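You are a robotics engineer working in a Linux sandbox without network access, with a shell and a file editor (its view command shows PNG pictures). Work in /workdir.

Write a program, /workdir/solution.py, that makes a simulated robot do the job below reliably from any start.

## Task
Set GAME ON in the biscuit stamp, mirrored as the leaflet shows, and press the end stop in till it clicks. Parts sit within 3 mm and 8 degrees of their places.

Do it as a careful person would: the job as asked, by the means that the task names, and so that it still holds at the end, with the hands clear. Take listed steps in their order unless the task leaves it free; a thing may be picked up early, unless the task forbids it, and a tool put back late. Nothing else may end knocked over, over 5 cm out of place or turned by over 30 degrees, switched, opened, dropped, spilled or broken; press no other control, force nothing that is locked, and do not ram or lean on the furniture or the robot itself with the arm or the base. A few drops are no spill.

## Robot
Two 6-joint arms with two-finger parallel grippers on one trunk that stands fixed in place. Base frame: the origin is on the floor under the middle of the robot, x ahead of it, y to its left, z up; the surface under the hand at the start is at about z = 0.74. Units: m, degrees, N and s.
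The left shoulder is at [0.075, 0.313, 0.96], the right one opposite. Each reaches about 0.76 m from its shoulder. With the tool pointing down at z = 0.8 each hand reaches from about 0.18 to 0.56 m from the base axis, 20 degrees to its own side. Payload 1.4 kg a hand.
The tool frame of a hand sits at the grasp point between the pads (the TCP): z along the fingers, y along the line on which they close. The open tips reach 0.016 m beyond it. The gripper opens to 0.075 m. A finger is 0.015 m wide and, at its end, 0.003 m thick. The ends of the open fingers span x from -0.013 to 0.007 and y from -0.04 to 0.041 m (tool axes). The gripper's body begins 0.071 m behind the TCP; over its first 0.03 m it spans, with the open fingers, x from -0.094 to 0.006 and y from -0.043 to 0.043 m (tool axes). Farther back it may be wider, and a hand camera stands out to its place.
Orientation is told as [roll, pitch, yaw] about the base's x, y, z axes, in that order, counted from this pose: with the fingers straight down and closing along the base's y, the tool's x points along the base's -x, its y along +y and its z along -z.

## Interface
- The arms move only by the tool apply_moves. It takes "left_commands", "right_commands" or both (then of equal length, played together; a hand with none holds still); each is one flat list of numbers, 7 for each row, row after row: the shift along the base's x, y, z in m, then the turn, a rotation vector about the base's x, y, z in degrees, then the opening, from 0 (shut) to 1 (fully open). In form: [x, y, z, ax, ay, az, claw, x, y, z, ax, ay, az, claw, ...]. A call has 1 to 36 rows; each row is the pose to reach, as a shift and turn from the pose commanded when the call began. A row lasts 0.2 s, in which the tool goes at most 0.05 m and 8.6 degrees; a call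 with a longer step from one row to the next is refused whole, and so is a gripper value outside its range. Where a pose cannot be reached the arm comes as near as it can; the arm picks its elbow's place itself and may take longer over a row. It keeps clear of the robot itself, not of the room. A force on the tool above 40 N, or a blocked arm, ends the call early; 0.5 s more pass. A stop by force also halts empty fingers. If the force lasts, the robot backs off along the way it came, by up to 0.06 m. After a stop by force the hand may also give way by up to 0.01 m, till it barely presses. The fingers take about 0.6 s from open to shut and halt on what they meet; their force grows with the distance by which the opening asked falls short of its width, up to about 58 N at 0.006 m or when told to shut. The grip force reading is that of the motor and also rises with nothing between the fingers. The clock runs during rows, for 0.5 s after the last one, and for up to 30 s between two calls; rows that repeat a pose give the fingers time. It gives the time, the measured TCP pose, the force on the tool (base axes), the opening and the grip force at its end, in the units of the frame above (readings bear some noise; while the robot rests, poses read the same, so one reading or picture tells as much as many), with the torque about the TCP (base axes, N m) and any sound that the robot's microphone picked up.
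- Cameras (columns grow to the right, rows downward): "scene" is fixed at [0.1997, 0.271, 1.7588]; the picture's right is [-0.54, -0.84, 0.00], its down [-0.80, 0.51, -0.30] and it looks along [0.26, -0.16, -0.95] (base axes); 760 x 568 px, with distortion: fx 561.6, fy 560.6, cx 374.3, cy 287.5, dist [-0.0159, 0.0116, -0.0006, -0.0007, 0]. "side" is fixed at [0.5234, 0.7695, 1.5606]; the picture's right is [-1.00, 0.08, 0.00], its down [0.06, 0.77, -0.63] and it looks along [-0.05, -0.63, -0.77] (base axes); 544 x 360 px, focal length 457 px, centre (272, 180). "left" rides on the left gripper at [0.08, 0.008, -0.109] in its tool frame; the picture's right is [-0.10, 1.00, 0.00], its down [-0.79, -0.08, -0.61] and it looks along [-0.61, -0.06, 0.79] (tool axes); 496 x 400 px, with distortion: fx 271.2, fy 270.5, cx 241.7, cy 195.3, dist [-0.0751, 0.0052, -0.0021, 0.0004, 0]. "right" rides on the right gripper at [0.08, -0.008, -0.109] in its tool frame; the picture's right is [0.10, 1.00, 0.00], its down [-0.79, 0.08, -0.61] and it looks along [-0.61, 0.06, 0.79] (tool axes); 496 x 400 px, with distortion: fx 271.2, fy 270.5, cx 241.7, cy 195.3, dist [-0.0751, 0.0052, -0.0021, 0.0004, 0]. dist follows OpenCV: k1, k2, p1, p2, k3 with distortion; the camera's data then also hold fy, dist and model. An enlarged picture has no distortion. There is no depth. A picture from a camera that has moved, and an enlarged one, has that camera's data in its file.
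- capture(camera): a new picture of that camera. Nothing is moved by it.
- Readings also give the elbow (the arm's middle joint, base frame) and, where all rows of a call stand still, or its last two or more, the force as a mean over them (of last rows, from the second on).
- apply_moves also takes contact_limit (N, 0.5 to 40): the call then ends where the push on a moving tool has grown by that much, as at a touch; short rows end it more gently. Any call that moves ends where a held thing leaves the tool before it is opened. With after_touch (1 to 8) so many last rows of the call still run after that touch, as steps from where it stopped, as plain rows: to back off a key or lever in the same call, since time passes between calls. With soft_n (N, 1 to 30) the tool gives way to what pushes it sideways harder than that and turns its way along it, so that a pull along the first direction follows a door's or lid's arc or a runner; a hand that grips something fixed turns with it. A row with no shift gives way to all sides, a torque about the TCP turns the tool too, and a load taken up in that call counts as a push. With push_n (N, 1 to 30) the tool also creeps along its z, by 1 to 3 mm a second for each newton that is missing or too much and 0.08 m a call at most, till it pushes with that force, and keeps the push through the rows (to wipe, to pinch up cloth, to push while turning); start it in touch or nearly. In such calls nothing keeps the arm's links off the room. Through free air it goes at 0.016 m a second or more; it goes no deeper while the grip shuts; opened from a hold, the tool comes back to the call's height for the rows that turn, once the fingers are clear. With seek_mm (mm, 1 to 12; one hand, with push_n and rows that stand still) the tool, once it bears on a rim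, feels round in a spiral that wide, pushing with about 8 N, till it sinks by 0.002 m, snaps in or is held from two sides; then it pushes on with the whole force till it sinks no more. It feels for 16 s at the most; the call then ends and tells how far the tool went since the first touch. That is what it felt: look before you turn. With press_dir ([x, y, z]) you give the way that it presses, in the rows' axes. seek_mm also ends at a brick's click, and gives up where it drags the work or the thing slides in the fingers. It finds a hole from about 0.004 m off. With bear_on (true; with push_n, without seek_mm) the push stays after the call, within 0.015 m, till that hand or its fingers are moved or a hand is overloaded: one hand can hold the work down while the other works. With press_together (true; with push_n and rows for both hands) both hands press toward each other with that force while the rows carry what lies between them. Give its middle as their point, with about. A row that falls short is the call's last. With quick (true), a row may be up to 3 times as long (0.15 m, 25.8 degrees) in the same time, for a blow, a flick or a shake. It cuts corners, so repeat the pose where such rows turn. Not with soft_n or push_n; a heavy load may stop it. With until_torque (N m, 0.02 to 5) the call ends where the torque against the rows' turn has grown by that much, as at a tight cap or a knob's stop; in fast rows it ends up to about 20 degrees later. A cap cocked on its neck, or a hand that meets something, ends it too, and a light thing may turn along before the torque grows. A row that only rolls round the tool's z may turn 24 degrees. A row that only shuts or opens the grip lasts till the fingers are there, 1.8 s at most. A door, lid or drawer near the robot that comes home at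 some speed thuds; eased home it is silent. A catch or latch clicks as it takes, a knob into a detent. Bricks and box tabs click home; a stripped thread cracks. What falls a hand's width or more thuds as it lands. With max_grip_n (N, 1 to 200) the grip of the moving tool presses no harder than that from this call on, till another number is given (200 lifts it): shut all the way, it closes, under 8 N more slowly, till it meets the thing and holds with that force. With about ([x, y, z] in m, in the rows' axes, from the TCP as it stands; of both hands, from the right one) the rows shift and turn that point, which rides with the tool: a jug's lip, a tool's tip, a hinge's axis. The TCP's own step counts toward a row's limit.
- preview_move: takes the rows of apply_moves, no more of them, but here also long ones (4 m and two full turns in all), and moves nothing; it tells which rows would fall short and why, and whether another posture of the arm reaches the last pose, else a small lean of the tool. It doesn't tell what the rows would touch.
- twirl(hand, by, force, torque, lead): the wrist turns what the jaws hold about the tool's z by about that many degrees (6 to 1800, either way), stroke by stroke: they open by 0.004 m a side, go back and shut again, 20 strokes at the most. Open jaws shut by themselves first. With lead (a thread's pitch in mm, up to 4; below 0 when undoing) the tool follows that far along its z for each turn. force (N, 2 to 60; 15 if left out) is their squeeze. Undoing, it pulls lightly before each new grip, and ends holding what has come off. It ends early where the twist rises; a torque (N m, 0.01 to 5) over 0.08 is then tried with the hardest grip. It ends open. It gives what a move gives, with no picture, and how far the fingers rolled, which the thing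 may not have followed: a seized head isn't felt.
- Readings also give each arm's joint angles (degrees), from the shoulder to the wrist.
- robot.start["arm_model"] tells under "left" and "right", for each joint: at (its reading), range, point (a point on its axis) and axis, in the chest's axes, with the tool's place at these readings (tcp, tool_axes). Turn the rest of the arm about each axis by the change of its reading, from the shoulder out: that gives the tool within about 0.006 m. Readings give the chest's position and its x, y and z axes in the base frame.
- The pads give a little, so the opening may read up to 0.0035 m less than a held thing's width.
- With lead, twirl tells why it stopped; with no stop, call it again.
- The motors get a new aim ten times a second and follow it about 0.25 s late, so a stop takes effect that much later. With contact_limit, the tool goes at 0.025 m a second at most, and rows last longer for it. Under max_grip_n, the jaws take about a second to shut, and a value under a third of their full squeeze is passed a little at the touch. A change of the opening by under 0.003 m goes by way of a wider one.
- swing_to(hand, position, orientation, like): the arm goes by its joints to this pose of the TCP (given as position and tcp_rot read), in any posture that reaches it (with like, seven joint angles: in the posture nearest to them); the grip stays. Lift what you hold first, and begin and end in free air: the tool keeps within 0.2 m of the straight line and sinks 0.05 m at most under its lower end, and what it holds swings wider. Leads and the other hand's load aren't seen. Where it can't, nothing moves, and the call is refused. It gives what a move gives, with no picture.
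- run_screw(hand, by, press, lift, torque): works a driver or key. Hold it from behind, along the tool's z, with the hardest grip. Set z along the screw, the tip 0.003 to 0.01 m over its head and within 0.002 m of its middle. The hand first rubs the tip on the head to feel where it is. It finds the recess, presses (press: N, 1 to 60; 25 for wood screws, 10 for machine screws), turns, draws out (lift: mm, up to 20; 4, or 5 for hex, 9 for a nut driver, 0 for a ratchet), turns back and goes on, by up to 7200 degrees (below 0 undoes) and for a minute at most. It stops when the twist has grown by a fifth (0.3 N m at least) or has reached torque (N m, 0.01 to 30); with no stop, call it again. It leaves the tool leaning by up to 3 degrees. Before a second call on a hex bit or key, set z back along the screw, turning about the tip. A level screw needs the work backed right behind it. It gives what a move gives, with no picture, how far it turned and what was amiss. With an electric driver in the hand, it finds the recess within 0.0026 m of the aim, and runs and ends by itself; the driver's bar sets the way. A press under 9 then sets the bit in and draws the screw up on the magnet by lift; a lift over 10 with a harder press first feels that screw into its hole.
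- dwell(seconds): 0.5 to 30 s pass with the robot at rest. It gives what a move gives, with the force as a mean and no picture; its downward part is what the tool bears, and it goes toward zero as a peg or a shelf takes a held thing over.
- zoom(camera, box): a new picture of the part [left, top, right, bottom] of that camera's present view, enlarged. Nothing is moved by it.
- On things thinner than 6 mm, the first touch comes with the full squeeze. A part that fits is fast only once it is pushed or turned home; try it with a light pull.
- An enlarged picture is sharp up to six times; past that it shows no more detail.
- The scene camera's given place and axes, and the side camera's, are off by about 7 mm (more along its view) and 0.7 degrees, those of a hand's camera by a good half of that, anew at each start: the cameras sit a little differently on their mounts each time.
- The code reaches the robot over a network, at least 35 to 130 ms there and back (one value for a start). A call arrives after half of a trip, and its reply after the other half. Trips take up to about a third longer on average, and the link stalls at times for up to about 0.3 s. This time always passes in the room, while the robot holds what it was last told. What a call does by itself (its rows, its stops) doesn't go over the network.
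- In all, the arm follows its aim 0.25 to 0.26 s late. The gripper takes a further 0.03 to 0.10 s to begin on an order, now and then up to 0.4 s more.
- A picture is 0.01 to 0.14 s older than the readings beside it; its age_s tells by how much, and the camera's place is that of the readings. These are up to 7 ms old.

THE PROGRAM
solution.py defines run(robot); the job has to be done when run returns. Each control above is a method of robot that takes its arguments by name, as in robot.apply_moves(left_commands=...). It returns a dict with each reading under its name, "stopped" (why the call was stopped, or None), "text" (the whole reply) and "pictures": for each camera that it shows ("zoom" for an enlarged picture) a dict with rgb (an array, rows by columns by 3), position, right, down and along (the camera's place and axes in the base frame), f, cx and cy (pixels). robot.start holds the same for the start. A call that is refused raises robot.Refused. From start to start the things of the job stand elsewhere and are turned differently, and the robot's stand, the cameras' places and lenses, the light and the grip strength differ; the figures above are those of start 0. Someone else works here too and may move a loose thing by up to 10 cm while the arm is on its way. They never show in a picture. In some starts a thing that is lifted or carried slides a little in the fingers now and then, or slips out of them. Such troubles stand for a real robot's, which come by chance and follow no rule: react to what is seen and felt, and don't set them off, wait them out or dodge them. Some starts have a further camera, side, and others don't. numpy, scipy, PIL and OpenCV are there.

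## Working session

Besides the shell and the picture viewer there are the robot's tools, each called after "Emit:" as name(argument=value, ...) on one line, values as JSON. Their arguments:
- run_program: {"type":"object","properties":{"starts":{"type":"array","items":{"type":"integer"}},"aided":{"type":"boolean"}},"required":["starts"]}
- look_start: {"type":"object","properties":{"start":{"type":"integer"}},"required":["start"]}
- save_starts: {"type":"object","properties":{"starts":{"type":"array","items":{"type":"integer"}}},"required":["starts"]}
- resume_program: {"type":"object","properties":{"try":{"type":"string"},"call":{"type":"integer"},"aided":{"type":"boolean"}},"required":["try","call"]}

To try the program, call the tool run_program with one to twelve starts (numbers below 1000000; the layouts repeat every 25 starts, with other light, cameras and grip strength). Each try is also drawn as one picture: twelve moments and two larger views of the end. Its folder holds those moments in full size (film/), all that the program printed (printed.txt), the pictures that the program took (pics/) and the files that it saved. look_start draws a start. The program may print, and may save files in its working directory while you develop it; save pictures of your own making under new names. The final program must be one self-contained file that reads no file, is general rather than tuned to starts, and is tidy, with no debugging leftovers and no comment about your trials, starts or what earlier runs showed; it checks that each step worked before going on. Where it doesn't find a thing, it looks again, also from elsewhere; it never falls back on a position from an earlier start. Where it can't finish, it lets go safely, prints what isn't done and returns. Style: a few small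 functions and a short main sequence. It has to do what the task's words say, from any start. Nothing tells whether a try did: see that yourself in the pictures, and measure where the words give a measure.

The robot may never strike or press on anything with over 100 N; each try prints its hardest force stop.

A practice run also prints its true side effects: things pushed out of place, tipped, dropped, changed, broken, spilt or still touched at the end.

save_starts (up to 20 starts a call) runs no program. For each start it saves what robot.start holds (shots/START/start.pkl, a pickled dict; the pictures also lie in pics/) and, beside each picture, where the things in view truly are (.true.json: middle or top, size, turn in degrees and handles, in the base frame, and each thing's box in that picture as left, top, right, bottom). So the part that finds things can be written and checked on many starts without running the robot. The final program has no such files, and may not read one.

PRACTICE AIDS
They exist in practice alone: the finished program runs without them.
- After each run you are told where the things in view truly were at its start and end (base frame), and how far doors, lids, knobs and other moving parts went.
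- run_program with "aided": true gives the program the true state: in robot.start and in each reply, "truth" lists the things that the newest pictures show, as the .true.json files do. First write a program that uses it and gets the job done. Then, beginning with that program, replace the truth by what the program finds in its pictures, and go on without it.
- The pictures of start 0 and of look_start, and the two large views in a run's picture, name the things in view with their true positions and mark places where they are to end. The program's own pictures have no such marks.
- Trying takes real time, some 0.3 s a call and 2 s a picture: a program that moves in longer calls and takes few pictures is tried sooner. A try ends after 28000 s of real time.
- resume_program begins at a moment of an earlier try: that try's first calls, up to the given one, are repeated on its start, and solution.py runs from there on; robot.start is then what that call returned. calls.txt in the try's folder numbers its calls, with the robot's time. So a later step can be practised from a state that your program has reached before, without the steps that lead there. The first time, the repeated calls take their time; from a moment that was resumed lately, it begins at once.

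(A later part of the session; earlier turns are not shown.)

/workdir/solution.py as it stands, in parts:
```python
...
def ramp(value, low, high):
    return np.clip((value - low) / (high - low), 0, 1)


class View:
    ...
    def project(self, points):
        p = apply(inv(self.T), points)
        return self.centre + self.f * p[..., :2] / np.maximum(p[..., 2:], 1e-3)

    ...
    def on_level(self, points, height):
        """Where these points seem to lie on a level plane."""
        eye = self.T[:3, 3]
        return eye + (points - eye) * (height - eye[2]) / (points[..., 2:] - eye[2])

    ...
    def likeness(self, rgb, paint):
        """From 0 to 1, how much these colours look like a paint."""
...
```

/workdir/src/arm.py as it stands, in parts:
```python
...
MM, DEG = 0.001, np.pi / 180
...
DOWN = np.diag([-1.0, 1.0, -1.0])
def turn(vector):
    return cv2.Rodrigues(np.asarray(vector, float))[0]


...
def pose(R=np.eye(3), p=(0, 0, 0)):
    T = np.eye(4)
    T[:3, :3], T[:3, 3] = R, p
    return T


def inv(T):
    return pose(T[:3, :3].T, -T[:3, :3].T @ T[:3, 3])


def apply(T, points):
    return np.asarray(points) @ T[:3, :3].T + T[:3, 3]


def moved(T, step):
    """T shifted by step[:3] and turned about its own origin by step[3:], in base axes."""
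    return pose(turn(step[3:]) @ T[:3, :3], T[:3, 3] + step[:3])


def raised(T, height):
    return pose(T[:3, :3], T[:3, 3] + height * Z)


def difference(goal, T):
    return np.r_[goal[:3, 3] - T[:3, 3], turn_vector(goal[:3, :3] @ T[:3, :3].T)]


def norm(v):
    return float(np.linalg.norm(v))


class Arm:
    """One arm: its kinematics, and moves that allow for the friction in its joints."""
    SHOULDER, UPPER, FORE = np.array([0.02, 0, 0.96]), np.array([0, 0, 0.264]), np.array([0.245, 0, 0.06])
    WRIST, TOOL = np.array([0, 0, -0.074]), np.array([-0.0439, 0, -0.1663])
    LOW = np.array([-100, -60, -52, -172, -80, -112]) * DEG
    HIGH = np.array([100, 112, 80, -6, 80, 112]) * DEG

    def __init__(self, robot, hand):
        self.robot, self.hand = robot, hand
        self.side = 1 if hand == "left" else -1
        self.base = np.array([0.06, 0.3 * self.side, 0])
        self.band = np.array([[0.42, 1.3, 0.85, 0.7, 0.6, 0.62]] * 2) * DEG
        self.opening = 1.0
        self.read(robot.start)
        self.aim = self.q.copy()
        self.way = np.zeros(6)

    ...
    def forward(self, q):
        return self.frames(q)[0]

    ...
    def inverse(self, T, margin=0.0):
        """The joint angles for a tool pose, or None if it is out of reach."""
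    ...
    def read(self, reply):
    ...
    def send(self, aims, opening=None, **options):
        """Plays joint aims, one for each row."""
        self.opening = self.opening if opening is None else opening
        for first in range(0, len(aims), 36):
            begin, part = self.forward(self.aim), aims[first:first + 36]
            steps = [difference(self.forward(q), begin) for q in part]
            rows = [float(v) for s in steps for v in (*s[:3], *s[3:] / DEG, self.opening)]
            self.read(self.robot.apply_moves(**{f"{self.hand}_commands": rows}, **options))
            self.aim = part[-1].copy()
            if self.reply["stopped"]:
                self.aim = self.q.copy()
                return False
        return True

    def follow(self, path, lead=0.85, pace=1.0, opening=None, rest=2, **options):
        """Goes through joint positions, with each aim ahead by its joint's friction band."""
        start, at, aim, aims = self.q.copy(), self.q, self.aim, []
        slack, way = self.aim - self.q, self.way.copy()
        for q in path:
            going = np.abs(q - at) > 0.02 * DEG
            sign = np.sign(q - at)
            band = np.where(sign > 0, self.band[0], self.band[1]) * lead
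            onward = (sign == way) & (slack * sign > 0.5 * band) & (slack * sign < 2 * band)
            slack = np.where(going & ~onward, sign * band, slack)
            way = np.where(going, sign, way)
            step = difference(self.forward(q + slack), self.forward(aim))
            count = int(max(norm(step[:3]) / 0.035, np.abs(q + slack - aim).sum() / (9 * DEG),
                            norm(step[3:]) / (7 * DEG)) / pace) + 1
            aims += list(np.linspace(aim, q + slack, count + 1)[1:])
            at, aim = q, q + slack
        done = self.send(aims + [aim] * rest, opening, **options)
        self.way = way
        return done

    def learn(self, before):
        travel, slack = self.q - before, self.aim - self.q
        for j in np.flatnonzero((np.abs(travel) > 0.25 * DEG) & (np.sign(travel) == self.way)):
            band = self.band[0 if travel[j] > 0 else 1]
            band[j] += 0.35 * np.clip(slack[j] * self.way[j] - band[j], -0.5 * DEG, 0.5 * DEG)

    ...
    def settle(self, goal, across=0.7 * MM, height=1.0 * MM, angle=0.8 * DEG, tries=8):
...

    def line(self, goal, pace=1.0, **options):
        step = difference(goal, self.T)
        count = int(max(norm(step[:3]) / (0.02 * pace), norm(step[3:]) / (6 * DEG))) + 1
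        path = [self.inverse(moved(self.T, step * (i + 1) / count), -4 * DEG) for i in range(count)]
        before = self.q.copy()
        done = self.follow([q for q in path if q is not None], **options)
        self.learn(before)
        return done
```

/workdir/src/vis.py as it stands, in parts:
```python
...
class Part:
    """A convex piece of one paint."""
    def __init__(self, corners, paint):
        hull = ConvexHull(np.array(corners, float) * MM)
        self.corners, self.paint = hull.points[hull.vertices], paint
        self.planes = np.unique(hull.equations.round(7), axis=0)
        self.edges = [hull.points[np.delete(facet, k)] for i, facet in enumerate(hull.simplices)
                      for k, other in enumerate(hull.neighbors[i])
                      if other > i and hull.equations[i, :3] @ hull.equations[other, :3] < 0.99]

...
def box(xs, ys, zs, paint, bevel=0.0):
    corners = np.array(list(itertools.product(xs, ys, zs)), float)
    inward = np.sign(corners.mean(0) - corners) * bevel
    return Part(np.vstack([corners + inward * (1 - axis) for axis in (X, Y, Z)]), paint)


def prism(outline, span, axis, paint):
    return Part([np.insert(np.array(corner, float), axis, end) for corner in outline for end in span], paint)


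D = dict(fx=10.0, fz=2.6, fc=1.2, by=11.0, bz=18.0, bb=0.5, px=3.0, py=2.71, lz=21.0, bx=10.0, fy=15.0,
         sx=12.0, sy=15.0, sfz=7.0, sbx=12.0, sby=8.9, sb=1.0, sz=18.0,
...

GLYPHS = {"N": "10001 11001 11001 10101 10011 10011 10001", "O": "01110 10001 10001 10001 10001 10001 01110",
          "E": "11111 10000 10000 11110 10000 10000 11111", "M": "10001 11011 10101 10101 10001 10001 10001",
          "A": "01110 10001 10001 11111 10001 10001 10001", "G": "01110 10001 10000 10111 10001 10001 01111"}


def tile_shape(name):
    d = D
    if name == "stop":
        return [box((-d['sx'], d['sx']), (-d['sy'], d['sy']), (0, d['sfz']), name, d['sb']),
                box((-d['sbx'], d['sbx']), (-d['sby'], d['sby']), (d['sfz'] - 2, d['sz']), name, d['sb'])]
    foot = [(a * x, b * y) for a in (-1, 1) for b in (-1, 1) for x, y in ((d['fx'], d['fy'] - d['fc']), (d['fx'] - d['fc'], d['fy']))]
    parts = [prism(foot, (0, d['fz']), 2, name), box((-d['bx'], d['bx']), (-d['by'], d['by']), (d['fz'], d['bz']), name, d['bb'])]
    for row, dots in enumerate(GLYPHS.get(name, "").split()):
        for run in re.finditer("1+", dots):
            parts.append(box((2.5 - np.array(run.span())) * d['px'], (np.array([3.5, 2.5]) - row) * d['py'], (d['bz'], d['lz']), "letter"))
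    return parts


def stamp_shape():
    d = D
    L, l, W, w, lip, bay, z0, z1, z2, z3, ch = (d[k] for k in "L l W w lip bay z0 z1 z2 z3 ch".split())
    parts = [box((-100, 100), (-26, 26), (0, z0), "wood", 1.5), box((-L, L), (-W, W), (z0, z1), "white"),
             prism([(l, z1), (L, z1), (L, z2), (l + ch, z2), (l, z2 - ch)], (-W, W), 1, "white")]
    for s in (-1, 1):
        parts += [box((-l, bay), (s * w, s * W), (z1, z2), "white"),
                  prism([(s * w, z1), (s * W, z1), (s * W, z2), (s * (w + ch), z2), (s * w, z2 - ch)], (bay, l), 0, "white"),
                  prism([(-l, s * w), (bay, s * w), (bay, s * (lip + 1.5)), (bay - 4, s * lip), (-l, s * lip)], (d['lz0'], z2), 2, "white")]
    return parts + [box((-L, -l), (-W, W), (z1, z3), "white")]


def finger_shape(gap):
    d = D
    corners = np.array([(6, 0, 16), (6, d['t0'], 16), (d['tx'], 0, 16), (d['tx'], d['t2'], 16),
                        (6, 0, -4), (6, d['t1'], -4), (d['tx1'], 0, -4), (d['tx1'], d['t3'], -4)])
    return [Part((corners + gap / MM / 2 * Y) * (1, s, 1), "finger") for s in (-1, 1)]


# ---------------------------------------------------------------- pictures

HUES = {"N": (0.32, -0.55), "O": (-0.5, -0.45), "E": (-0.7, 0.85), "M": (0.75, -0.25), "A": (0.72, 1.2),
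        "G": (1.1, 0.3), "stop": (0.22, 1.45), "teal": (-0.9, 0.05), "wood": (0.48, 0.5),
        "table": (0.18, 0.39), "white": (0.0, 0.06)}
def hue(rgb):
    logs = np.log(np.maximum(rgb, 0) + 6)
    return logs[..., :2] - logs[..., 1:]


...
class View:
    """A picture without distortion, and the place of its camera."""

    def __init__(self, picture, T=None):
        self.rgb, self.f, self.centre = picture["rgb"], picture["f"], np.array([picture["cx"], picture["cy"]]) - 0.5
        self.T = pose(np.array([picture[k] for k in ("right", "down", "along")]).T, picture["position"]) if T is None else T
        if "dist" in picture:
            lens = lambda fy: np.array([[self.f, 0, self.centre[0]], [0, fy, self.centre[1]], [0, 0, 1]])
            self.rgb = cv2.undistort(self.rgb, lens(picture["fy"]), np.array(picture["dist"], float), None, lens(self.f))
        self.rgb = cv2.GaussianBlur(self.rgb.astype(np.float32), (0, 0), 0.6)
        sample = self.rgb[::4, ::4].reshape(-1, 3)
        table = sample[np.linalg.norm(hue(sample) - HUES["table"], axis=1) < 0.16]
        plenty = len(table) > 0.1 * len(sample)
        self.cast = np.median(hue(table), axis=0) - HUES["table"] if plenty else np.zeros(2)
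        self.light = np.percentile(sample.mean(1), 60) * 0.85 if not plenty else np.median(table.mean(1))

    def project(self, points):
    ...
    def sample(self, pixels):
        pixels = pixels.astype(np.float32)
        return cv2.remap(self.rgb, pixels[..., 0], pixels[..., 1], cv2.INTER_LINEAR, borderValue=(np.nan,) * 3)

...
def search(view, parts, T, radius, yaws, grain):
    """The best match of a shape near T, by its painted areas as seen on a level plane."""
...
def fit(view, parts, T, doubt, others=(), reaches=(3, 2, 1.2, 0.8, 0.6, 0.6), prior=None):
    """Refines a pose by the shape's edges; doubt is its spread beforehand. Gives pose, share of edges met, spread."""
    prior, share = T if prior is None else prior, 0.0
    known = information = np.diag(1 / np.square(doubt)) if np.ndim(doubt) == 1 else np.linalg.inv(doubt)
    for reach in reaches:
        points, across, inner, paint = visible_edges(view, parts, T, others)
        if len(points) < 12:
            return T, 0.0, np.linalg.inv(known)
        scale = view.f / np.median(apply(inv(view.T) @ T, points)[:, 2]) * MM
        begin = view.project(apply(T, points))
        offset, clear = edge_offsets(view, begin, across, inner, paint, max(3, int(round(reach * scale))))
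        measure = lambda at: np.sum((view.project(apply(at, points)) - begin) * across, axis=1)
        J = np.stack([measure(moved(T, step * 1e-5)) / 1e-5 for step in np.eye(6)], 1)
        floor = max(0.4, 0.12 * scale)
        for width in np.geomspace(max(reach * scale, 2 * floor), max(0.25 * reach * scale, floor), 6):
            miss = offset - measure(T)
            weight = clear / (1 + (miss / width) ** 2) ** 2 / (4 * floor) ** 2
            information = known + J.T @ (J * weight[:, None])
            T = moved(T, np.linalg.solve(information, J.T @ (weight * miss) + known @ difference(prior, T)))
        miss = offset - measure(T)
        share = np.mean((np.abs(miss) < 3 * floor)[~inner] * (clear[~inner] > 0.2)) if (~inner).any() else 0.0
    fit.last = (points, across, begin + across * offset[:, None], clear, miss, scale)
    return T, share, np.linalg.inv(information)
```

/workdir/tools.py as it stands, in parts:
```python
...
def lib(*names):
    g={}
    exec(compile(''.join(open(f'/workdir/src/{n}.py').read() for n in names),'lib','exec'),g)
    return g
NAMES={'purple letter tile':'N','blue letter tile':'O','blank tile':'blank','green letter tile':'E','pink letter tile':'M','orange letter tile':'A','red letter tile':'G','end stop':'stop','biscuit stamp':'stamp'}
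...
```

```bash
cd /workdir && ls runs/007_start1/pics | head -20 | tr '\n' ' '; cp -r src src_old && python3 - <<'E'
import re
s=open('src/vis.py').read()
a=s.index("D = dict(fx"); b=s.index("# ---------------------------------------------------------------- pictures")
new='''GLYPHS = {"N": "10001 11001 11001 10101 10011 10011 10001", "O": "01110 10001 10001 10001 10001 10001 01110",
          "E": "11111 10000 10000 11110 10000 10000 11111", "M": "10001 11011 10101 10101 10001 10001 10001",
          "A": "01110 10001 10001 11111 10001 10001 10001", "G": "01110 10001 10000 10111 10001 10001 01111"}


def tile_shape(name):
    """A tile or the end stop; a letter is mirrored, with its head toward y."""
    if name == "stop":
        return [box((-12, 12), (-15, 15), (0, 7), name, 1), box((-12, 12), (-8.9, 8.9), (5, 18), name, 1)]
    foot = [(a * x, b * y) for a in (-1, 1) for b in (-1, 1) for x, y in ((10, 13.8), (8.8, 15))]
    parts = [prism(foot, (0, 2.6), 2, name), box((-10, 10), (-11, 11), (2.6, 18), name, 0.5)]
    for row, dots in enumerate(GLYPHS.get(name, "").split()):
        for run in re.finditer("1+", dots):
            parts.append(box((2.5 - np.array(run.span())) * 3, (np.array([3.5, 2.5]) - row) * 2.71, (18, 21), "letter"))
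    return parts


def stamp_shape():
    """The stamp, with its bay toward x."""
    parts = [box((-100, 100), (-26, 26), (0, 14), "wood", 1.5), box((-89, 89), (-20.65, 20.65), (14, 17), "white"),
             prism([(84, 17), (89, 17), (89, 24.4), (85.8, 24.4), (84, 22.6)], (-20.65, 20.65), 1, "white")]
    for s in (-1, 1):
        bay_wall = np.array([(15.7, 17), (20.65, 17), (20.65, 24.4), (17.5, 24.4), (15.7, 22.6)]) * (s, 1)
        lip = np.array([(-84, 15.7), (57.8, 15.7), (57.8, 13.05), (53.8, 11.55), (-84, 11.55)]) * (1, s)
        parts += [box((-84, 57.8), (s * 15.7, s * 20.65), (17, 24.4), "white"),
                  prism(bay_wall, (57.8, 84), 0, "white"), prism(lip, (21.5, 24.4), 2, "white")]
    return parts + [box((-89, -84), (-20.65, 20.65), (17, 32), "white")]


TIP = np.array([(6, 0, 16), (6, 2.3, 16), (6, 2.9, 15.4), (-4.7, 0, 16), (-4.7, 2.3, 16),
                (6, 0, -4), (6, 6.3, -4), (-25.3, 0, -4), (-25.3, 2, -4)])
SHANK = np.vstack([TIP[5:], [(6, 0, -50), (6, 24, -50), (-66, 0, -50), (-66, 6, -50)]])


def finger_shape(gap, pieces=(TIP, SHANK)):
    return [Part((piece + gap / MM / 2 * Y) * (1, s, 1), "finger") for piece in pieces for s in (-1, 1)]


ORDER = ("N", "O", "blank", "E", "M", "A", "G", "stop")
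SHAPES = {name: tile_shape(name) for name in ORDER} | {"stamp": stamp_shape()}


'''
s=s[:a]+new+s[b:]
s=s.replace('''    def __init__(self, picture, T=None):
        self.rgb, self.f, self.centre = picture["rgb"], picture["f"], np.array([picture["cx"], picture["cy"]]) - 0.5
''','''    def __init__(self, picture, T=None, wide=None):
        self.rgb, self.f, self.centre = picture["rgb"], picture["f"], np.array([picture["cx"], picture["cy"]]) - 0.5
''')
s=s.replace('''        plenty = len(table) > 0.1 * len(sample)
        self.cast = np.median(hue(table), axis=0) - HUES["table"] if plenty else np.zeros(2)
        self.light = np.percentile(sample.mean(1), 60) * 0.85 if not plenty else np.median(table.mean(1))
''','''        if len(table) > 0.1 * len(sample):
            self.cast, self.light = np.median(hue(table), axis=0) - HUES["table"], np.median(table.mean(1))
        else:
            self.cast, self.light = (wide.cast, wide.light) if wide else (np.zeros(2), np.median(sample))
''')
s=s.replace('''        share = np.mean((np.abs(miss) < 3 * floor)[~inner] * (clear[~inner] > 0.2)) if (~inner).any() else 0.0
    fit.last = (points, across, begin + across * offset[:, None], clear, miss, scale)
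''','''        share = np.mean((np.abs(miss) < 3 * floor) & (clear > 0.2))
''')
open('src/vis.py','w').write(s)
E
cat > t3.py <<'E'
from tools import *
import time,json,glob
g=lib('arm','vis'); globals().update(g)
# stamp orientation on zooms
for s in (3,11,2):
    for t,c,p in pickle.load(open(f'runs/003_start{s}/zooms.pkl','rb')):
        if t['name']!='biscuit stamp': continue
        v=View(p); T0=pose(turn(t['yaw']*DEG*Z),[*t['centre'][:2],t['foot_top_z'][0]]); out=[]
        for k in (0,180):
            sc,T=search(v,SHAPES['stamp'],T0,0.04,(np.arange(-6,7,2)+k)*DEG,1.5*MM)
            T,sh,C=fit(v,SHAPES['stamp'],T,[.01,.01,.003,1*DEG,1*DEG,10*DEG],reaches=(5,3,2,1.2,.8)); out+=[round(sc,2),round(sh,2)]
        print(s,c,v.f,out)
# global search on wide pictures
for s in range(12):
  st=pickle.load(open(f'shots/{s}/start.pkl','rb'))
  t=[t for t in json.load(open(f'shots/{s}/pics/000_scene.true.json'))['things'] if t['name']=='biscuit stamp'][0]
  for cam in ('scene','side'):
    v=View(st['pictures'][cam]); t0=time.time()
    sc,T=search(v,SHAPES['stamp'],pose(p=(0.46,0,0.74)),0.27,np.arange(0,180,5)*DEG,2.5*MM)
    print(s,cam,round(sc,2),(T[:2,3]-t['centre'][:2])/MM,round((np.arctan2(T[1,0],T[0,0])/DEG-t['yaw']+90)%180-90),round(time.time()-t0,1),end=' | ')
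  print()
# fingers
for s in (1,4,7,9,10,11):
    L=pickle.load(open(f'runs/007_start{s}/log.pkl','rb'))
    for e in (L[0],L[3]):
        v=View(e['pic']); v.T=inv(e['T'])@v.T; T=np.eye(4)
        tips,sh=finger_shape(.075,[TIP]),finger_shape(.075,[SHANK])
        for r in ((9,7,5,4,3),(3,2,1.2),(0.8,0.6,0.6)):
            T,share,C=fit(v,tips,T,[.005]*3+[.4*DEG]*3,[(sh,T)],reaches=r,prior=np.eye(4))
        print(s,e['hand'],round(share,2),difference(inv(T)@v.T,v.T)/([MM]*3+[DEG]*3),T[:3,3]/MM)
E
python3 t3.py
```

```text
000_left.json 000_left.png 000_right.json 000_right.png 000_scene.json 000_scene.png 000_side.json 000_side.png 004_zoom.json 004_zoom.png 007_zoom.json 007_zoom.png 009_zoom.json 009_zoom.png 015_zoom.json 015_zoom.png 018_zoom.json 018_zoom.png 020_zoom.json 020_zoom.png 3 scene 3255.5 [0.61, np.float64(0.97), 0.62, np.float64(0.84)]
3 side 2468.2 [0.74, np.float64(0.6), 0.72, np.float64(0.14)]
11 scene 3415.3 [0.77, np.float64(0.98), 0.77, np.float64(0.78)]
11 side 2078.8 [0.51, 0.0, 0.5, np.float64(0.58)]
2 scene 3743.4 [0.62, np.float64(0.96), 0.61, np.float64(0.72)]
2 side 2311.7 [0.78, 0.0, 0.77, 0.0]
0 scene 0.47 [-13.5  -2. ] 1 0.6 | 0 side 0.48 [-1.  10.5] 1 0.4 | 
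1 scene 0.45 [2.  1.5] 0 0.7 | 1 side 0.57 [-3.  -3.5] 0 0.6 | 
2 scene 0.49 [ 1.5 -0.5] 2 0.7 | 2 side 0.66 [-3.5 -5.5] 2 0.6 | 
3 scene 0.48 [-6. -1.] 0 0.6 | 3 side 0.64 [ 6.5 -8.5] 0 0.4 | 
4 scene 0.45 [ 7.5 -4. ] -2 0.6 | 4 side 0.47 [-5.  13.5] 3 0.6 | 
5 scene 0.46 [-2.5 -9.5] -2 0.6 | 5 side 0.67 [ 0. -2.] -2 0.6 | 
6 scene 0.47 [-1.   4.5] -2 0.4 | 6 side 0.71 [1.5 2. ] -2 0.7 | 
7 scene 0.44 [ 19.  -11.5] -3 0.6 | 7 side 0.62 [ 4.  -1.5] -3 0.7 | 
8 scene 0.47 [-2.   5.5] -1 0.7 | 8 side 0.55 [ 0.5 -2. ] 4 0.6 | 
9 scene 0.45 [-3.  11.5] -2 0.4 | 9 side 0.53 [-18.   21.5] -2 0.4 | 
10 scene 0.4 [8.5 9.5] -1 0.3 | 10 side 0.66 [-6.5 -8. ] -1 0.4 | 
11 scene 0.67 [ 14.  -26.5] 2 0.6 | 11 side 0.45 [-3.5  3.5] 2 0.6 | 
1 left 0.87 [0.38 1.76 5.89 0.05 0.04 0.06] [-0.46 -1.59 -5.94]
1 right 0.86 [ 0.9  -4.1   2.7   0.05  0.06  0.03] [-1.    4.24 -2.79]
4 left 0.82 [ 3.41 -1.   -4.01 -0.07  0.03  0.11] [-3.48  1.03  3.96]
4 right 0.81 [ 0.46  3.39  6.15 -0.21  0.02  0.17] [-0.49 -3.52 -6.16]
7 left 0.86 [ 1.83  3.41 -1.54  0.2   0.04 -0.26] [-1.86 -3.39  1.52]
7 right 0.81 [ 1.1  -2.41  1.61 -0.17  0.05  0.17] [-1.16  2.33 -1.65]
9 left 0.91 [ 0.12  0.2   3.27  0.02  0.01 -0.09] [-0.12 -0.29 -3.28]
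9 right 0.87 [-4.3  -0.03  4.26 -0.01  0.05  0.03] [ 4.21  0.04 -4.33]
10 left 0.89 [ 0.3   4.14 -1.03  0.01  0.04 -0.09] [-0.36 -4.26  0.97]
10 right 0.86 [-1.24  2.66  9.03  0.08  0.04  0.02] [ 1.18 -2.49 -9.09]
11 left 0.87 [ 7.46 -4.73 -5.    0.07  0.06 -0.11] [-7.57  4.72  4.91]
11 right 0.88 [-4.97  4.42 11.47  0.11 -0.01 -0.06] [  4.99  -4.3  -11.45]
```

```bash
cd /workdir && python3 - <<'E'
s=open('src/arm.py').read()
a=s.index("    def line(self")
s=s[:a]+'''    def line(self, *goals, stride=0.02, **options):
        """Takes the TCP along straight lines through these poses."""
        path, before = [], self.q.copy()
        for goal in goals:
            begin, end = path[-1] if path else before, self.inverse(goal, -4 * DEG)
            if end is None:
                raise Setback("a pose is out of reach")
            at = self.forward(begin)[:3, 3] if path else self.T[:3, 3]
            count = int(max(norm(goal[:3, 3] - at) / stride, np.abs(end - begin).max() / (6 * DEG))) + 1
            for share in np.arange(1, count + 1) / count:
                between = begin + share * (end - begin)
                q = self.inverse(pose(self.forward(between)[:3, :3], at + share * (goal[:3, 3] - at)), -4 * DEG)
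                path.append(between if q is None else q)
        self.follow(path, **options)
        self.learn(before)

    def grip(self, gap, **options):
        self.send([self.aim] * 2, gap / self.SPAN, **options)

    def swing(self, position):
        """Goes to a pose with the fingers straight down, after which the aim is known."""
        self.read(self.robot.swing_to(hand=self.hand, position=list(position), orientation=[0, 0, 0]))
        self.aim, self.way, self.halted = self.inverse(pose(DOWN, position)), np.zeros(6), False
        self.send([self.aim] * 2)

    def park(self):
        """Rises and draws back, out of the cameras' way."""
        if self.halted:
            self.line(raised(self.T, 0.05))
            self.swing((0.3, 0.27 * self.side, 0.89))
        rest = self.forward(self.REST * [self.side, 1, 1, 1, 1, self.side])
        if norm(difference(rest, self.T)[:3]) > 0.03:
            self.line(raised(self.T, max(0.83 - self.T[2, 3], 0)), rest, stride=0.03, rest=0)
'''
s=s.replace('''            if self.reply["stopped"]:
                self.aim = self.q.copy()
                return False
        return True
''','''            if self.reply["stopped"]:
                self.aim, self.way, self.halted = self.q.copy(), np.zeros(6), True
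                raise Setback(f"the {self.hand} arm stopped: {self.reply['stopped']}")
''')
s=s.replace('''        done = self.send(aims + [aim] * rest, opening, **options)
        self.way = way
        return done
''','''        self.send(aims + [aim] * rest, opening, **options)
        self.way = way
''')
s=s.replace('''class Arm:''','''class Setback(Exception):
    """A step did not work as meant."""


class Arm:''')
s=s.replace('''    HIGH = np.array([100, 112, 80, -6, 80, 112]) * DEG
''','''    HIGH = np.array([100, 112, 80, -6, 80, 112]) * DEG
    REST = np.array([25, -28, 48, -20, 0, 90]) * DEG
    SPAN = 0.075
''')
s=s.replace("        self.opening = 1.0\n","        self.opening, self.halted = 1.0, False\n")
open('src/arm.py','w').write(s)
E
cat > src/see.py <<'E'


# ---------------------------------------------------------------- finding the parts

TABLE, FLOOR, WALL = 0.74, 0.017, 0.0244
GRID = np.stack([*np.meshgrid(np.arange(0.24, 0.74, 0.002), np.arange(-0.54, 0.54, 0.002))], -1)
GRID = np.dstack([GRID, np.full(GRID.shape[:2], TABLE + 0.014)])
CUBE = np.array(list(itertools.product((-1, 1), repeat=3)))
FIXED_DOUBT = np.array([0.01, 0.01, 0.003, 1 * DEG, 1 * DEG, 10 * DEG])
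HAND_DOUBT = np.array([0.01, 0.01, 0.01, 2.5 * DEG, 2.5 * DEG, 6 * DEG])


def slot(name):
    """Where a part ends up along the stamp."""
    return 0.071 if name == "stop" else -0.074 + 0.02 * ORDER.index(name)


def in_stamp(stamp, x, height=0.0):
    return stamp @ pose(p=(x, 0, FLOOR + height))


def over_channel(stamp, T):
    x, y, _ = apply(inv(stamp), T[:3, 3])
    return abs(x) < 0.092 and abs(y) < 0.022


class Camera:
    """A fixed camera, or one that rides on an arm."""

    def __init__(self, robot, name, arm=None):
        self.robot, self.name, self.arm = robot, name, arm
        self.wide = View(robot.start["pictures"][name])
        self.mount = inv(arm.T) @ self.wide.T if arm else None

    def place(self):
        return self.arm.T @ self.mount if self.arm else self.wide.T

    def capture(self):
        self.wide = View(self.robot.capture(camera=self.name)["pictures"][self.name], self.place(), self.wide)
        return self.wide

    def zoom(self, points):
        """An enlarged picture that holds these points."""
        self.wide.T, size = self.place(), np.array(self.wide.rgb.shape[1::-1])
        pixels = np.clip(self.wide.project(points), 0, size)
        half = size * np.clip(np.max(np.ptp(pixels, axis=0) / size) / 2, 1 / 12, 0.5)
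        centre = np.clip((pixels.min(0) + pixels.max(0)) / 2, half, size - half)
        reply = self.robot.zoom(camera=self.name, box=[int(round(v)) for v in (*centre - half, *centre + half)])
        return View(reply["pictures"]["zoom"], self.place(), self.wide)

    def calibrate(self):
        """Corrects where a hand's camera sits, by the open fingertips in its picture."""
        tips, shanks = finger_shape(Arm.SPAN, [TIP]), finger_shape(Arm.SPAN, [SHANK])
        view = self.zoom(apply(self.arm.T, CUBE * (0.01, 0.05, 0.015)))
        view.T, T, share = self.mount, np.eye(4), 0
        for reaches in ((9, 7, 5, 4, 3), (3, 2, 1.2), (0.8, 0.6, 0.6)):
            T, share, _ = fit(view, tips, T, np.repeat([0.005, 0.4 * DEG], 3), [(shanks, T)], reaches, np.eye(4))
        note("calibrate", self.name, share, T[:3, 3] / MM)  # dbg
        if share > 0.7:
            self.mount = inv(T) @ self.mount
        return share > 0.7


def blobs(view, paint):
    """Places on the table that show a tile's worth of a paint, the clearest first."""
    mask = view.likeness(view.sample(view.project(GRID)), paint).astype(np.float32)
    strength = cv2.GaussianBlur(mask, (0, 0), 4) - 1.3 * cv2.blur(mask, (35, 35))
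    peaks = (strength == cv2.dilate(strength, np.ones((15, 15)))) & (strength > 0.1)
    return GRID[peaks][np.argsort(-strength[peaks])] - 0.014 * Z


def find_stamp(camera, before, tiles):
    """The stamp's pose and a close view of it. Its ends are told apart by the bay and the tall wall."""
    parts = SHAPES["stamp"]
    _, T = search(camera.wide, parts, pose(p=(0.46, 0, TABLE)), 0.27, np.arange(0, 180, 5) * DEG, 2.5 * MM)
    for guess in [T] if before is None else [T, before]:
        view, fits = camera.zoom(apply(guess, CUBE * (0.11, 0.036, 0.02) + 0.018 * Z)), []
        for end in (0, np.pi):
            _, T = search(view, parts, guess, 0.012, end + np.arange(-6, 7, 1.5) * DEG, 1.2 * MM)
            if not tiles or T[:3, 0] @ before[:3, 0] > 0:
                for reaches in ((5, 3, 2), (1.2, 0.8, 0.6)):
                    others = [(SHAPES[name], in_stamp(T, slot(name))) for name in tiles]
                    T, share, _ = fit(view, parts, T, FIXED_DOUBT, others, reaches, moved(guess, np.r_[0, 0, 0, end * Z]))
                fits.append((share, T))
        note("stamp", camera.name, [f[0] for f in fits])  # dbg
        share, T = max(fits, key=lambda pair: pair[0], default=(0, None))
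        if share > 0.55:
            return T, view
    return None, None


def find_tile(camera, name, stamp, tiles):
    """A tile's pose, on the table or in the stamp."""
    parts = SHAPES[name]
    others = [(SHAPES["stamp"], stamp)] + [(SHAPES[other], in_stamp(stamp, slot(other))) for other in tiles]
    for place in blobs(camera.wide, name)[:4]:
        higher = pose(stamp[:3, :3], camera.wide.on_level(place + 0.014 * Z, stamp[2, 3] + 0.031) - 0.014 * Z)
        guess = higher if over_channel(stamp, higher) else pose(p=place)
        view = camera.zoom(apply(guess, CUBE * 0.03))
        score, T = search(view, parts, guess, 0.012, np.arange(0, 360, 7.5) * DEG, 0.6 * MM)
        T, share, _ = fit(view, parts, T, FIXED_DOUBT * (1, 1, 0.3 if guess is higher else 1, 1, 1, 1), others)
        note("tile", camera.name, name, score, share, T)  # dbg
        if score > 0.3 and share > 0.45:
            return T
    return None
E
cat > src/plan.py <<'E'


# ---------------------------------------------------------------- choosing grasps

HOVER, LIFTED = 0.055, 0.010
FINGER_POINTS = np.vstack([TIP] + [TIP[[0, 1, 3, 4]] * (1 - k) + TIP[5:] * k for k in (0.2, 0.4, 0.7)]
                          + [SHANK[:4] * (1 - k) + SHANK[4:] * k for k in (0.2, 0.5)]) * MM
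BODY_POINTS = np.vstack([CUBE * (20, 28, 20) + (80, 0, -109), CUBE * (52, 46, 15) + (-44, 0, -84),
                         CUBE * (52, 75, 25) + (-44, 0, -126)]) * MM


def hand_points(gap):
    finger = FINGER_POINTS + gap / 2 * Y
    return np.vstack([finger, finger * (1, -1, 1), BODY_POINTS])


def stamp_blocks(stamp, count):
    """The stamp with so many tiles in it, as blocks: a pose, half sizes, a height and a rounding."""
    row = in_stamp(stamp, -0.084 + 0.01 * count)
    return [(stamp, (0.089, 0.021), WALL, 0), (stamp, (0.1, 0.026), 0.014, 0),
            (in_stamp(stamp, -0.0865), (0.0025, 0.021), 0.015, 0), (row, (0.01 * count, 0.011), 0.021 if count else 0, 0)]


def clearance(points, blocks):
    least = points[:, 2].min() - TABLE
    for T, half, height, rounding in blocks:
        p = apply(inv(T), points)
        beside = np.linalg.norm(np.maximum(np.abs(p[:, :2]) - half, 0), axis=1) - rounding
        least = min(least, np.maximum(beside, p[:, 2] - height).min())
    return least


def strain(arm, T, gap, blocks, shift):
    """How awkward a tool pose is, by tilt, joint limits and nearness to things; inf where it won't do."""
    joints = [arm.inverse(moved(T, np.r_[shift + height * Z, 0, 0, 0]), 2 * DEG) for height in (0, HOVER)]
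    if joints[0] is None or joints[1] is None or T[1, 3] * arm.side < -0.17:
        return np.inf
    room = np.minimum(joints - arm.LOW, arm.HIGH - joints).min(0)
    points = apply(T, hand_points(gap))
    free = clearance(points, [block for block in blocks if norm(block[0][:3, 3] - T[:3, 3]) < 0.3])
    ahead = np.max(points[:, 0] - 0.45 * (points[:, 2] - TABLE)) - max(0.61, T[0, 3] + 0.015)
    aside = np.abs(points[:, 1]).max() - max(0.45, abs(T[1, 3]) + 0.06)
    if free < 0.002 or ahead > 0.01:
        return np.inf
    return ((np.arccos(min(-T[2, 2], 1)) / (30 * DEG)) ** 2 + 3 * np.sum(ramp(room, 25 * DEG, 0) ** 2)
            + ramp(free, 0.008, 0) ** 2 + 3 * ramp(ahead, -0.01, 0.01) + 5 * ramp(aside, 0, 0.04))


class Grasp:
    """A hold on two sides of a tile: the tool's pose in the tile's frame, and the width between the pads."""

    def __init__(self, name, quarter, tilt, skew=0.0):
        R = turn((quarter * np.pi / 2 + skew) * Z) @ turn(-tilt * Y) @ DOWN
        pad = R @ (0.001, 0, 0.011)
        self.T = pose(R, (-pad[0], -pad[1], LIFTED - (TIP @ R[2]).min() * MM))
        self.endwise, self.skew = quarter % 2 == 1, skew
        self.width = ((0.0178, 0.024) if name == "stop" else (0.022, 0.02))[quarter % 2]
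        self.opening = self.width + 0.014 + 0.02 * abs(np.sin(skew))


def grasps(name, skews=(0.0,)):
    return [Grasp(name, quarter, tilt * DEG, skew) for quarter in range(4) for tilt in range(-15, 51, 5) for skew in skews]


def bay_poses(name, stamp):
    """The poses in which a part may go into the bay."""
    T = in_stamp(stamp, 0.0717 if name == "stop" else 0.0703, 0.001)
    return [T, T @ pose(turn(np.pi * Z))] if name in ("N", "O", "blank", "stop") else [T]


def free_spots(view, blocks):
    """Bare places of the table, in easy reach of both arms."""
    rgb = view.sample(view.project(GRID - 0.014 * Z))
    bare = (view.likeness(rgb, "table") + view.likeness(rgb, "wood") > 0.5).astype(np.uint8)
    room = cv2.distanceTransform(cv2.medianBlur(bare, 3), cv2.DIST_L2, 3)[::5, ::5].ravel() * 0.002
    places = GRID[::5, ::5].reshape(-1, 3) - 0.014 * Z
    rank = np.linalg.norm(places[:, :2] - (0.35, 0), axis=1) - 2 * np.minimum(room, 0.06)
    spots = []
    for place in places[np.argsort(np.where((room > 0.03) & (places[:, 0] > 0.29), rank, np.inf))[:600]]:
        if all(norm(place - other) > 0.08 for other in spots) and clearance(place[None] + 0.05 * Z, []) > 0:
            spots.append(place)
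    return spots[:6]


def pusher(R, stamp):
    """For shut fingers turned by R: the TCP's offset from the middle of the pushed tile's rear foot edge,
    and the slope of the finger where it meets the tile."""
    tips = np.vstack([TIP, TIP * (1, -1, 1)]) * MM @ (stamp[:3, :3].T @ R).T
    lift = 0.0105 - tips[:, 2].min()
    shares = np.linspace(0, 1, 41)[:, None, None, None]
    points = (tips[:, None] * shares + tips[None] * (1 - shares)).reshape(-1, 3) + lift * Z
    low, high = (points[points[:, 2] < top] for top in (0.015, 0.018))
    touching = high[high[:, 0] < high[:, 0].min() + 0.3 * MM]
    offset = np.array([-high[:, 0].min(), -touching[:, 1].mean(), lift])
    return offset, np.arctan2(low[:, 0].min() - high[:, 0].min(), 0.003)


def push_pose(R, offset, stamp, x):
    return pose(R, apply(stamp, offset + (x, 0, FLOOR)))


def leanings(arm, place):
    """Tool orientations that lean away from an arm's base, with any roll."""
    heading = np.arctan2(*(place - arm.base)[1::-1])
    return [turn(heading * Z) @ turn(-tilt * DEG * Y) @ turn(roll * DEG * Z) @ DOWN
            for tilt in range(0, 56, 5) for roll in range(-90, 91, 15)]
E
cat > src/job.py <<'E'


# ---------------------------------------------------------------- the job

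class Job:
    def __init__(self, robot):
        self.arms = [Arm(robot, hand) for hand in ("left", "right")]
        self.eyes = {arm: Camera(robot, arm.hand, arm) for arm in self.arms}
        self.fixed = [Camera(robot, name) for name in ("scene", "side") if name in robot.start["pictures"]]
        self.stamp = self.tile = self.view = None
        self.done, self.blocks, self.shifts = [], [], []

    def prepare(self):
        for arm in self.arms:
            for x, y in ((0.32, 0.2), (0.36, 0.26), (0.34, 0.12), (0.3, 0.3)):
                arm.swing((x, y * arm.side, 0.87))
                if self.eyes[arm].calibrate():
                    break
            else:
                raise Setback(f"the {arm.hand} fingertips were not seen")
            arm.park()

    def shift(self, arm, T):
        """How far an arm's own measure of a place lies from the fixed camera's."""
        known = [(norm(place - T[:3, 3]) + (who is not arm), shift) for who, place, shift in reversed(self.shifts)]
        return min(known, key=lambda pair: round(pair[0], 2), default=(0, np.zeros(3)))[1]

    def expected(self, arm, T):
        return pose(T[:3, :3], T[:3, 3] + self.shift(arm, T))

    def survey(self, name):
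        for arm in self.arms:
            arm.park()
        for camera in self.fixed:
            camera.capture()
            stamp, _ = find_stamp(camera, self.stamp, self.done)
            tile = None if stamp is None else find_tile(camera, name, stamp, self.done)
            if tile is not None:
                break
        else:
            raise Setback(f"the stamp or the {name} part was not found")
        self.stamp, self.tile, self.view = stamp, tile, camera.wide
        places = [pose(p=place) for paint in (*ORDER, "teal", "wood") for place in blobs(camera.wide, paint)[:3]]
        self.blocks = stamp_blocks(stamp, len(self.done)) + [
            (T, (0, 0), 0.025, 0.017) for T in places
            if norm(T[:2, 3] - tile[:2, 3]) > 0.02 and clearance(T[None, :3, 3] + 0.05 * Z, []) > 0
            and np.any(np.abs(apply(inv(stamp), T[:3, 3])[:2]) > (0.115, 0.042))]
        note("survey", name, stamp, tile, self.blocks)  # dbg

    def strain(self, arm, T, gap):
        return strain(arm, T, gap, self.blocks, self.shift(arm, T))

    def best_bay(self, arm, name, grasp):
        if grasp.endwise and name == "stop":
            return np.inf, None
        options = [(self.strain(arm, T @ grasp.T, grasp.width + 0.008) + 0.3 * grasp.endwise, T)
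                   for T in bay_poses(name, self.stamp)]
        return min(options, key=lambda pair: pair[0])

    def plan(self, name):
        """The arm, the grasp and the place to take the tile to: the bay, or a spot where it is gripped anew."""
        def ranked(cost):
            options = [(cost(arm, grasp), arm, grasp) for arm in self.arms for grasp in grasps(name)]
            return sorted((option for option in options if option[0] < np.inf), key=lambda option: option[0])

        firsts = ranked(lambda arm, grasp: self.strain(arm, self.tile @ grasp.T, grasp.opening))
        lasts = ranked(lambda arm, grasp: self.best_bay(arm, name, grasp)[0])
        best = (np.inf, None, None, None)
        for cost, arm, grasp in firsts:
            more, T = self.best_bay(arm, name, grasp)
            best = min(best, (cost + more, arm, grasp, T), key=lambda option: option[0])
        if firsts and lasts and best[0] > firsts[0][0] + lasts[0][0] + 2:
            for spot, yaw in itertools.product(free_spots(self.view, self.blocks), np.arange(0, 360, 20) * DEG):
                T = pose(turn(yaw * Z), spot)
                total = 2 + min(cost + self.strain(arm, T @ grasp.T, grasp.opening) for cost, arm, grasp in lasts[:8])
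                for cost, arm, grasp in firsts[:8] if total + firsts[0][0] < best[0] else ():
                    cost += total + self.strain(arm, T @ grasp.T, grasp.opening)
                    best = min(best, (cost, arm, grasp, T), key=lambda option: option[0])
        if best[0] == np.inf:
            raise Setback(f"no way was found to take the {name} part")
        note("plan", name, best[0], best[1].hand, best[2].T, best[3], over_channel(self.stamp, best[3]))  # dbg
        return best[1:]

    def in_the_way(self, arm, held=None):
        """What hides things from a hand's camera."""
        return [(finger_shape(arm.gap), arm.T)] + ([(SHAPES[held[0]], arm.T @ held[1])] if held else [])

    def see_tile(self, arm, name, T, radius):
        view = self.eyes[arm].zoom(apply(T, CUBE * (radius + 0.018, radius + 0.018, 0.014) + 0.01 * Z))
        if radius > 0.01:
            _, T = search(view, SHAPES[name], T, radius, np.arange(-15, 16, 5) * DEG, 0.7 * MM)
        level = pose(turn(np.arctan2(T[1, 0], T[0, 0]) * Z), T[:3, 3])
        T, share, _ = fit(view, SHAPES[name], T, HAND_DOUBT, self.in_the_way(arm), (5, 3, 2, 1.2, 0.8, 0.6), level)
        note("see_tile", name, share, T, inv(arm.T) @ T)  # dbg
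        if share < 0.45:
            raise Setback(f"the {name} part is not where it was seen")
        return T

    def see_stamp(self, arm, view, T, radius=0.0, held=None, loose=()):
        if radius:
            _, T = search(view, SHAPES["stamp"], T, radius, np.arange(-8, 9, 2) * DEG, 1.5 * MM)
        prior = T
        for reaches in ((8, 6, 4), (3, 2)) * bool(radius) + ((3, 2), (1.2, 0.8, 0.6)):
            tiles = [(SHAPES[name], in_stamp(T, x)) for name, x in [(name, slot(name)) for name in self.done] + list(loose)]
            T, share, _ = fit(view, SHAPES["stamp"], T, HAND_DOUBT, self.in_the_way(arm, held) + tiles, reaches, prior)
        note("see_stamp", share, T)  # dbg
        if share < 0.5:
            raise Setback("the stamp is not where it was seen")
        return T

    def see_held(self, arm, view, name, held):
        """A held tile's pose in the tool's frame."""
        axes = np.kron(np.eye(2), arm.T[:3, :3])
        doubt = axes @ np.diag(np.square([0.003, 0.0007, 0.002, 1 * DEG, 4 * DEG, 1 * DEG])) @ axes.T
        T, share, _ = fit(view, SHAPES[name], arm.T @ held, doubt, self.in_the_way(arm), (4, 3, 2, 1.2, 0.8, 0.6))
        note("see_held", name, share, inv(arm.T) @ T)  # dbg
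        if share < 0.4:
            raise Setback(f"the {name} part has moved in the fingers")
        return inv(arm.T) @ T

    def pick(self, arm, name, grasp):
        """Takes a tile up and gives its pose in the tool's frame."""
        T = self.expected(arm, self.tile)
        arm.line(raised(T @ grasp.T, HOVER), stride=0.03, opening=grasp.opening / arm.SPAN)
        T = self.see_tile(arm, name, T, 0.04)
        self.shifts.append((arm, self.tile[:3, 3], T[:3, 3] - self.tile[:3, 3]))
        arm.line(raised(T @ grasp.T, 0.018))
        T = self.see_tile(arm, name, T, 0.008)
        arm.settle(raised(T @ grasp.T, 0.015), 1.5 * MM, 3 * MM, 1.5 * DEG)
        arm.line(T @ grasp.T, stride=0.005)
        arm.settle(T @ grasp.T, 2 * MM, 1 * MM, 1.5 * DEG)
        held = inv(arm.T) @ T
        note("closing", held, inv(grasp.T))  # dbg
        arm.grip(0, max_grip_n=15)
        if not grasp.width - 0.0045 < arm.gap < grasp.width + 0.002:
            raise Setback(f"the {name} part was not gripped squarely")
        arm.line(raised(arm.T, HOVER), stride=0.015)
        return pose(inv(grasp.T)[:3, :3], held[:3, 3] * (1, 0, 1))

    def let_go(self, arm, grasp):
        arm.grip(grasp.width + 0.008)
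        arm.line(raised(arm.T, HOVER), stride=0.015)

    def set_down(self, arm, name, grasp, held, T):
        T = self.expected(arm, T)
        arm.line(raised(T @ inv(held), HOVER))
        arm.line(raised(T @ inv(held), 0.012))
        arm.line(T @ inv(held), stride=0.003)
        self.let_go(arm, grasp)

    def insert(self, arm, name, grasp, held, target):
        """Lowers the held part into the bay, steering it by the hand's camera."""
        bay, stamp = inv(self.stamp) @ target, self.expected(arm, self.stamp)
        goal = lambda height: stamp @ raised(bay, height) @ inv(held)

        def look(radius=0.0):
            around = CUBE * (0.035 + radius, 0.025 + radius, 0.012) + (0.06, 0, 0.025)
            view = self.eyes[arm].zoom(np.vstack([apply(stamp, around), apply(arm.T @ held, CUBE * 0.018 + 0.01 * Z)]))
            now = self.see_held(arm, view, name, held)
            seen = self.see_stamp(arm, view, stamp, radius, (name, now))
            miss = difference(inv(seen) @ arm.T @ now, bay)
            note("miss", miss / ([MM] * 3 + [DEG] * 3))  # dbg
            return seen, now, miss

        arm.line(goal(0.04))
        stamp, held, miss = look(0.035)
        self.shifts.append((arm, target[:3, 3], apply(stamp, bay[:3, 3]) - target[:3, 3]))
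        arm.line(goal(0.018))
        for _ in range(4):
            stamp, held, miss = look()
            if norm(miss[:2]) < 1.2 * MM and miss[2] < 0.013 and norm(miss[3:]) < 2.5 * DEG:
                break
            arm.settle(goal(0.010), 0.8 * MM, 1.5 * MM, 1.2 * DEG)
        for height in (0.006, 0.003, 0):
            arm.settle(goal(height), 0.8 * MM, 1 * MM, 1.5 * DEG, tries=2)
        stamp, held, miss = look()
        self.let_go(arm, grasp)

    def slide(self, name):
        """Pushes a tile along the channel to its place, with the shut fingertips."""
        begin, end = apply(inv(self.stamp), self.tile[:3, 3])[0], slot(name)
        options = []
        for arm in self.arms:
            for R in leanings(arm, in_stamp(self.stamp, (begin + end) / 2)[:3, 3]):
                offset, slope = pusher(R, self.stamp)
                cost = sum(self.strain(arm, push_pose(R, offset, self.stamp, x), 0) for x in (begin + 0.014, end + 0.008))
                options.append((cost + 2 * (slope / (25 * DEG)) ** 2, arm, R))
        cost, arm, R = min(options, key=lambda option: option[0])
        note("slide", name, cost, arm.hand, R, begin)  # dbg
        if cost == np.inf:
            raise Setback(f"no way was found to slide the {name} part")
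        stamp = self.expected(arm, self.stamp)
        goal = lambda x, height=0.0: raised(push_pose(R, pusher(R, stamp)[0], stamp, x + 0.01), height)

        def look(x, radius=0.0):
            view = self.eyes[arm].zoom(apply(stamp, CUBE * (0.06 + radius, 0.025 + radius, 0.012) + (x, 0, 0.025)))
            return self.see_stamp(arm, view, stamp, radius, loose=[(name, x)])

        arm.line(goal(begin + 0.005, 0.04), stride=0.03, opening=0)
        stamp = look(begin, 0.035)
        arm.line(goal(begin + 0.005, 0.016))
        stamp = look(begin)
        arm.settle(goal(begin + 0.005, 0.013), 1.5 * MM, 3 * MM, 2 * DEG)
        arm.line(goal(begin + 0.005), stride=0.005)
        arm.settle(goal(begin + 0.005), 2 * MM, 1 * MM, 2 * DEG)
        for x in np.linspace(begin, end + 0.008, int((begin - end) / 0.035) + 2)[1:]:
            arm.line(goal(x), stride=0.005)
            note("pushed", difference(arm.T, goal(x)) / ([MM] * 3 + [DEG] * 3), arm.force)  # dbg
            stamp = look(x)
            note("pushed2", difference(arm.T, goal(x)) / ([MM] * 3 + [DEG] * 3))  # dbg
        arm.line(goal(end - 0.001), stride=0.004)
        arm.settle(goal(end - 0.001), 1 * MM, 2 * MM, 3 * DEG, tries=3)
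        arm.line(goal(end + 0.005), goal(end + 0.005, HOVER), stride=0.01)

    def set_part(self, name):
        for _ in range(6):
            try:
                self.survey(name)
                if over_channel(self.stamp, self.tile):
                    x = apply(inv(self.stamp), self.tile[:3, 3])[0]
                    note("channel", name, difference(inv(self.stamp) @ self.tile, in_stamp(np.eye(4), slot(name))) / ([MM] * 3 + [DEG] * 3))  # dbg
                    if name == "stop" or x < slot(name) + 0.001:
                        self.done.append(name)
                        return True
                    self.slide(name)
                    continue
                arm, grasp, target = self.plan(name)
                held = self.pick(arm, name, grasp)
                if over_channel(self.stamp, target):
                    self.insert(arm, name, grasp, held, target)
                else:
                    self.set_down(arm, name, grasp, held, target)
            except Setback as setback:
                print(setback)
                return False
        return False


def run(robot):
    job = Job(robot)
    job.prepare()
    for name in ORDER[:2]:
        if not job.set_part(name):
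            break
E
cat > src/dev.py <<'E'


import pickle, time
LOG = []
_run = run


def note(*a):
    LOG.append(("note", a))


class _Proxy:
    def __init__(s, r):
        s.r, s.start, s.Refused, s.n = r, r.start, r.Refused, 0
        LOG.append(("start", 0, {}, s.strip(r.start)))

    def strip(s, rep):
        out = dict(rep)
        out["pictures"] = {c: {k: v for k, v in p.items() if k != "rgb"} for c, p in (rep.get("pictures") or {}).items()}
        return out

    def __getattr__(s, n):
        def f(**k):
            s.n += 1
            rep = getattr(s.r, n)(**k)
            LOG.append((n, s.n, k, s.strip(rep)))
            return rep
        return f


def run(robot):
    try:
        _run(_Proxy(robot))
    finally:
        pickle.dump(LOG, open("log.pkl", "wb"))
E
cat > build.sh <<'E'
#!/bin/bash
cd /workdir
if [ "$1" = final ]; then cat src/{arm,vis,see,plan,job}.py | grep -v '# dbg$' > solution.py; else cat src/{arm,vis,see,plan,job,dev}.py > solution.py; fi
python3 -c "import ast;ast.parse(open('solution.py').read())" && wc -l solution.py
E
chmod +x build.sh; ./build.sh
cat > t4.py <<'E'
from tools import *
import time,json,glob,sys
g=lib('arm','vis','see','plan','job'); g['note']=lambda *a:None; globals().update(g)
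class R: pass
for s in range(12):
    r=R(); r.start=pickle.load(open(f'shots/{s}/start.pkl','rb')); job=Job(r)
    th={}
    for f in glob.glob(f'shots/{s}/pics/*.true.json'):
        for t in json.load(open(f))['things']: th[NAMES.get(t['name'],t['name'])]=pose(turn(t['yaw']*DEG*Z),[*t['centre'][:2],t['foot_top_z'][0]])
    job.stamp=th['stamp']; job.view=job.fixed[0].wide; out=[]; t0=time.time()
    for k,n in enumerate(ORDER):
        if n not in th: continue
        job.tile=th[n]; job.blocks=stamp_blocks(job.stamp,k)+[(T,(0,0),.025,.017) for m,T in th.items() if m in ORDER[k+1:] or 'letter' in m]
        rec=[]; g['note']=lambda *a:rec.append(a)
        try:
            arm,gr,T=job.plan(n); out.append(f"{n}:{arm.hand[0]}{'x' if gr.endwise else 'y'}{np.arccos(-gr.T[2,2])/DEG:.0f}{'' if over_channel(job.stamp,T) else '*'}({rec[-1][2]:.1f})")
        except Setback as e: out.append(n+':FAIL')
    print(s,' '.join(out),round(time.time()-t0))
E
python3 t4.py
```

```text
959 solution.py
0 N:lx30(2.9) O:lx30(2.9) blank:ly50(9.3) E:lx30(2.9) M:ly25*(6.4) A:lx30(2.9) G:lx5*(5.1) stop:ry40(4.3) 5
1 N:ry10(0.8) O:ly0(0.3) blank:lx30(4.3) E:ry25(2.3) M:ly0(0.3) A:ry10(0.7) G:ly10(0.5) stop:rx40*(6.5) 2
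2 N:lx20(1.8) O:lx35(3.3) blank:ly20(1.3) E:lx15*(3.4) M:ly30*(6.4) A:lx25(2.1) G:ly15(0.9) stop:ry0*(2.9) 4
3 N:rx40(6.0) O:lx0*(2.8) blank:ry25(2.0) E:ry35(3.0) M:rx15(1.1) A:ry0*(2.8) G:ly0*(2.8) stop:ry15(0.8) 4
4 N:rx15(1.4) O:ry0(0.4) blank:lx0*(2.4) E:rx30(3.1) M:lx0*(2.4) A:rx5(0.7) G:lx0*(2.4) stop:ry5(0.5) 3
5 N:ry25(2.1) O:ly15(0.9) blank:FAIL E:FAIL M:ly40(4.0) A:rx10(0.8) G:ly15(0.9) stop:ry25(2.2) 1
6 N:ly35(3.2) O:ly20(1.2) blank:ly20(1.2) E:rx0*(2.4) M:ly15(1.2) A:ry30(2.3) G:ry25(1.7) stop:ry10(0.7) 2
7 N:ly25(1.9) O:ly25(1.9) blank:lx30(4.1) E:ry15*(4.0) M:ly20(3.7) A:rx0*(3.2) G:ly25(1.9) stop:ry25(1.7) 3
8 N:ly10(0.5) O:ly20(4.1) blank:ly25(1.7) E:rx15(1.3) M:ly5(3.3) A:ry35(3.4) G:lx35(3.7) stop:ly15(1.0) 2
9 N:rx30(2.9) O:lx30(3.0) blank:ly30(2.6) E:lx30(3.0) M:lx30(3.6) A:ry35(3.9) G:lx20(1.5) stop:ly20(1.5) 1
10 N:ry0(0.3) O:ly30(2.5) blank:lx15(2.4) E:ry5(0.4) M:ly30(2.8) A:ry10(0.5) G:lx0(0.6) stop:ry0(0.5) 2
11 N:rx25(2.9) O:ly10(0.9) blank:ly10(0.5) E:ry0(0.3) M:ry0(0.3) A:rx35*(5.1) G:ly0*(2.3) stop:ry15(0.9) 3
```

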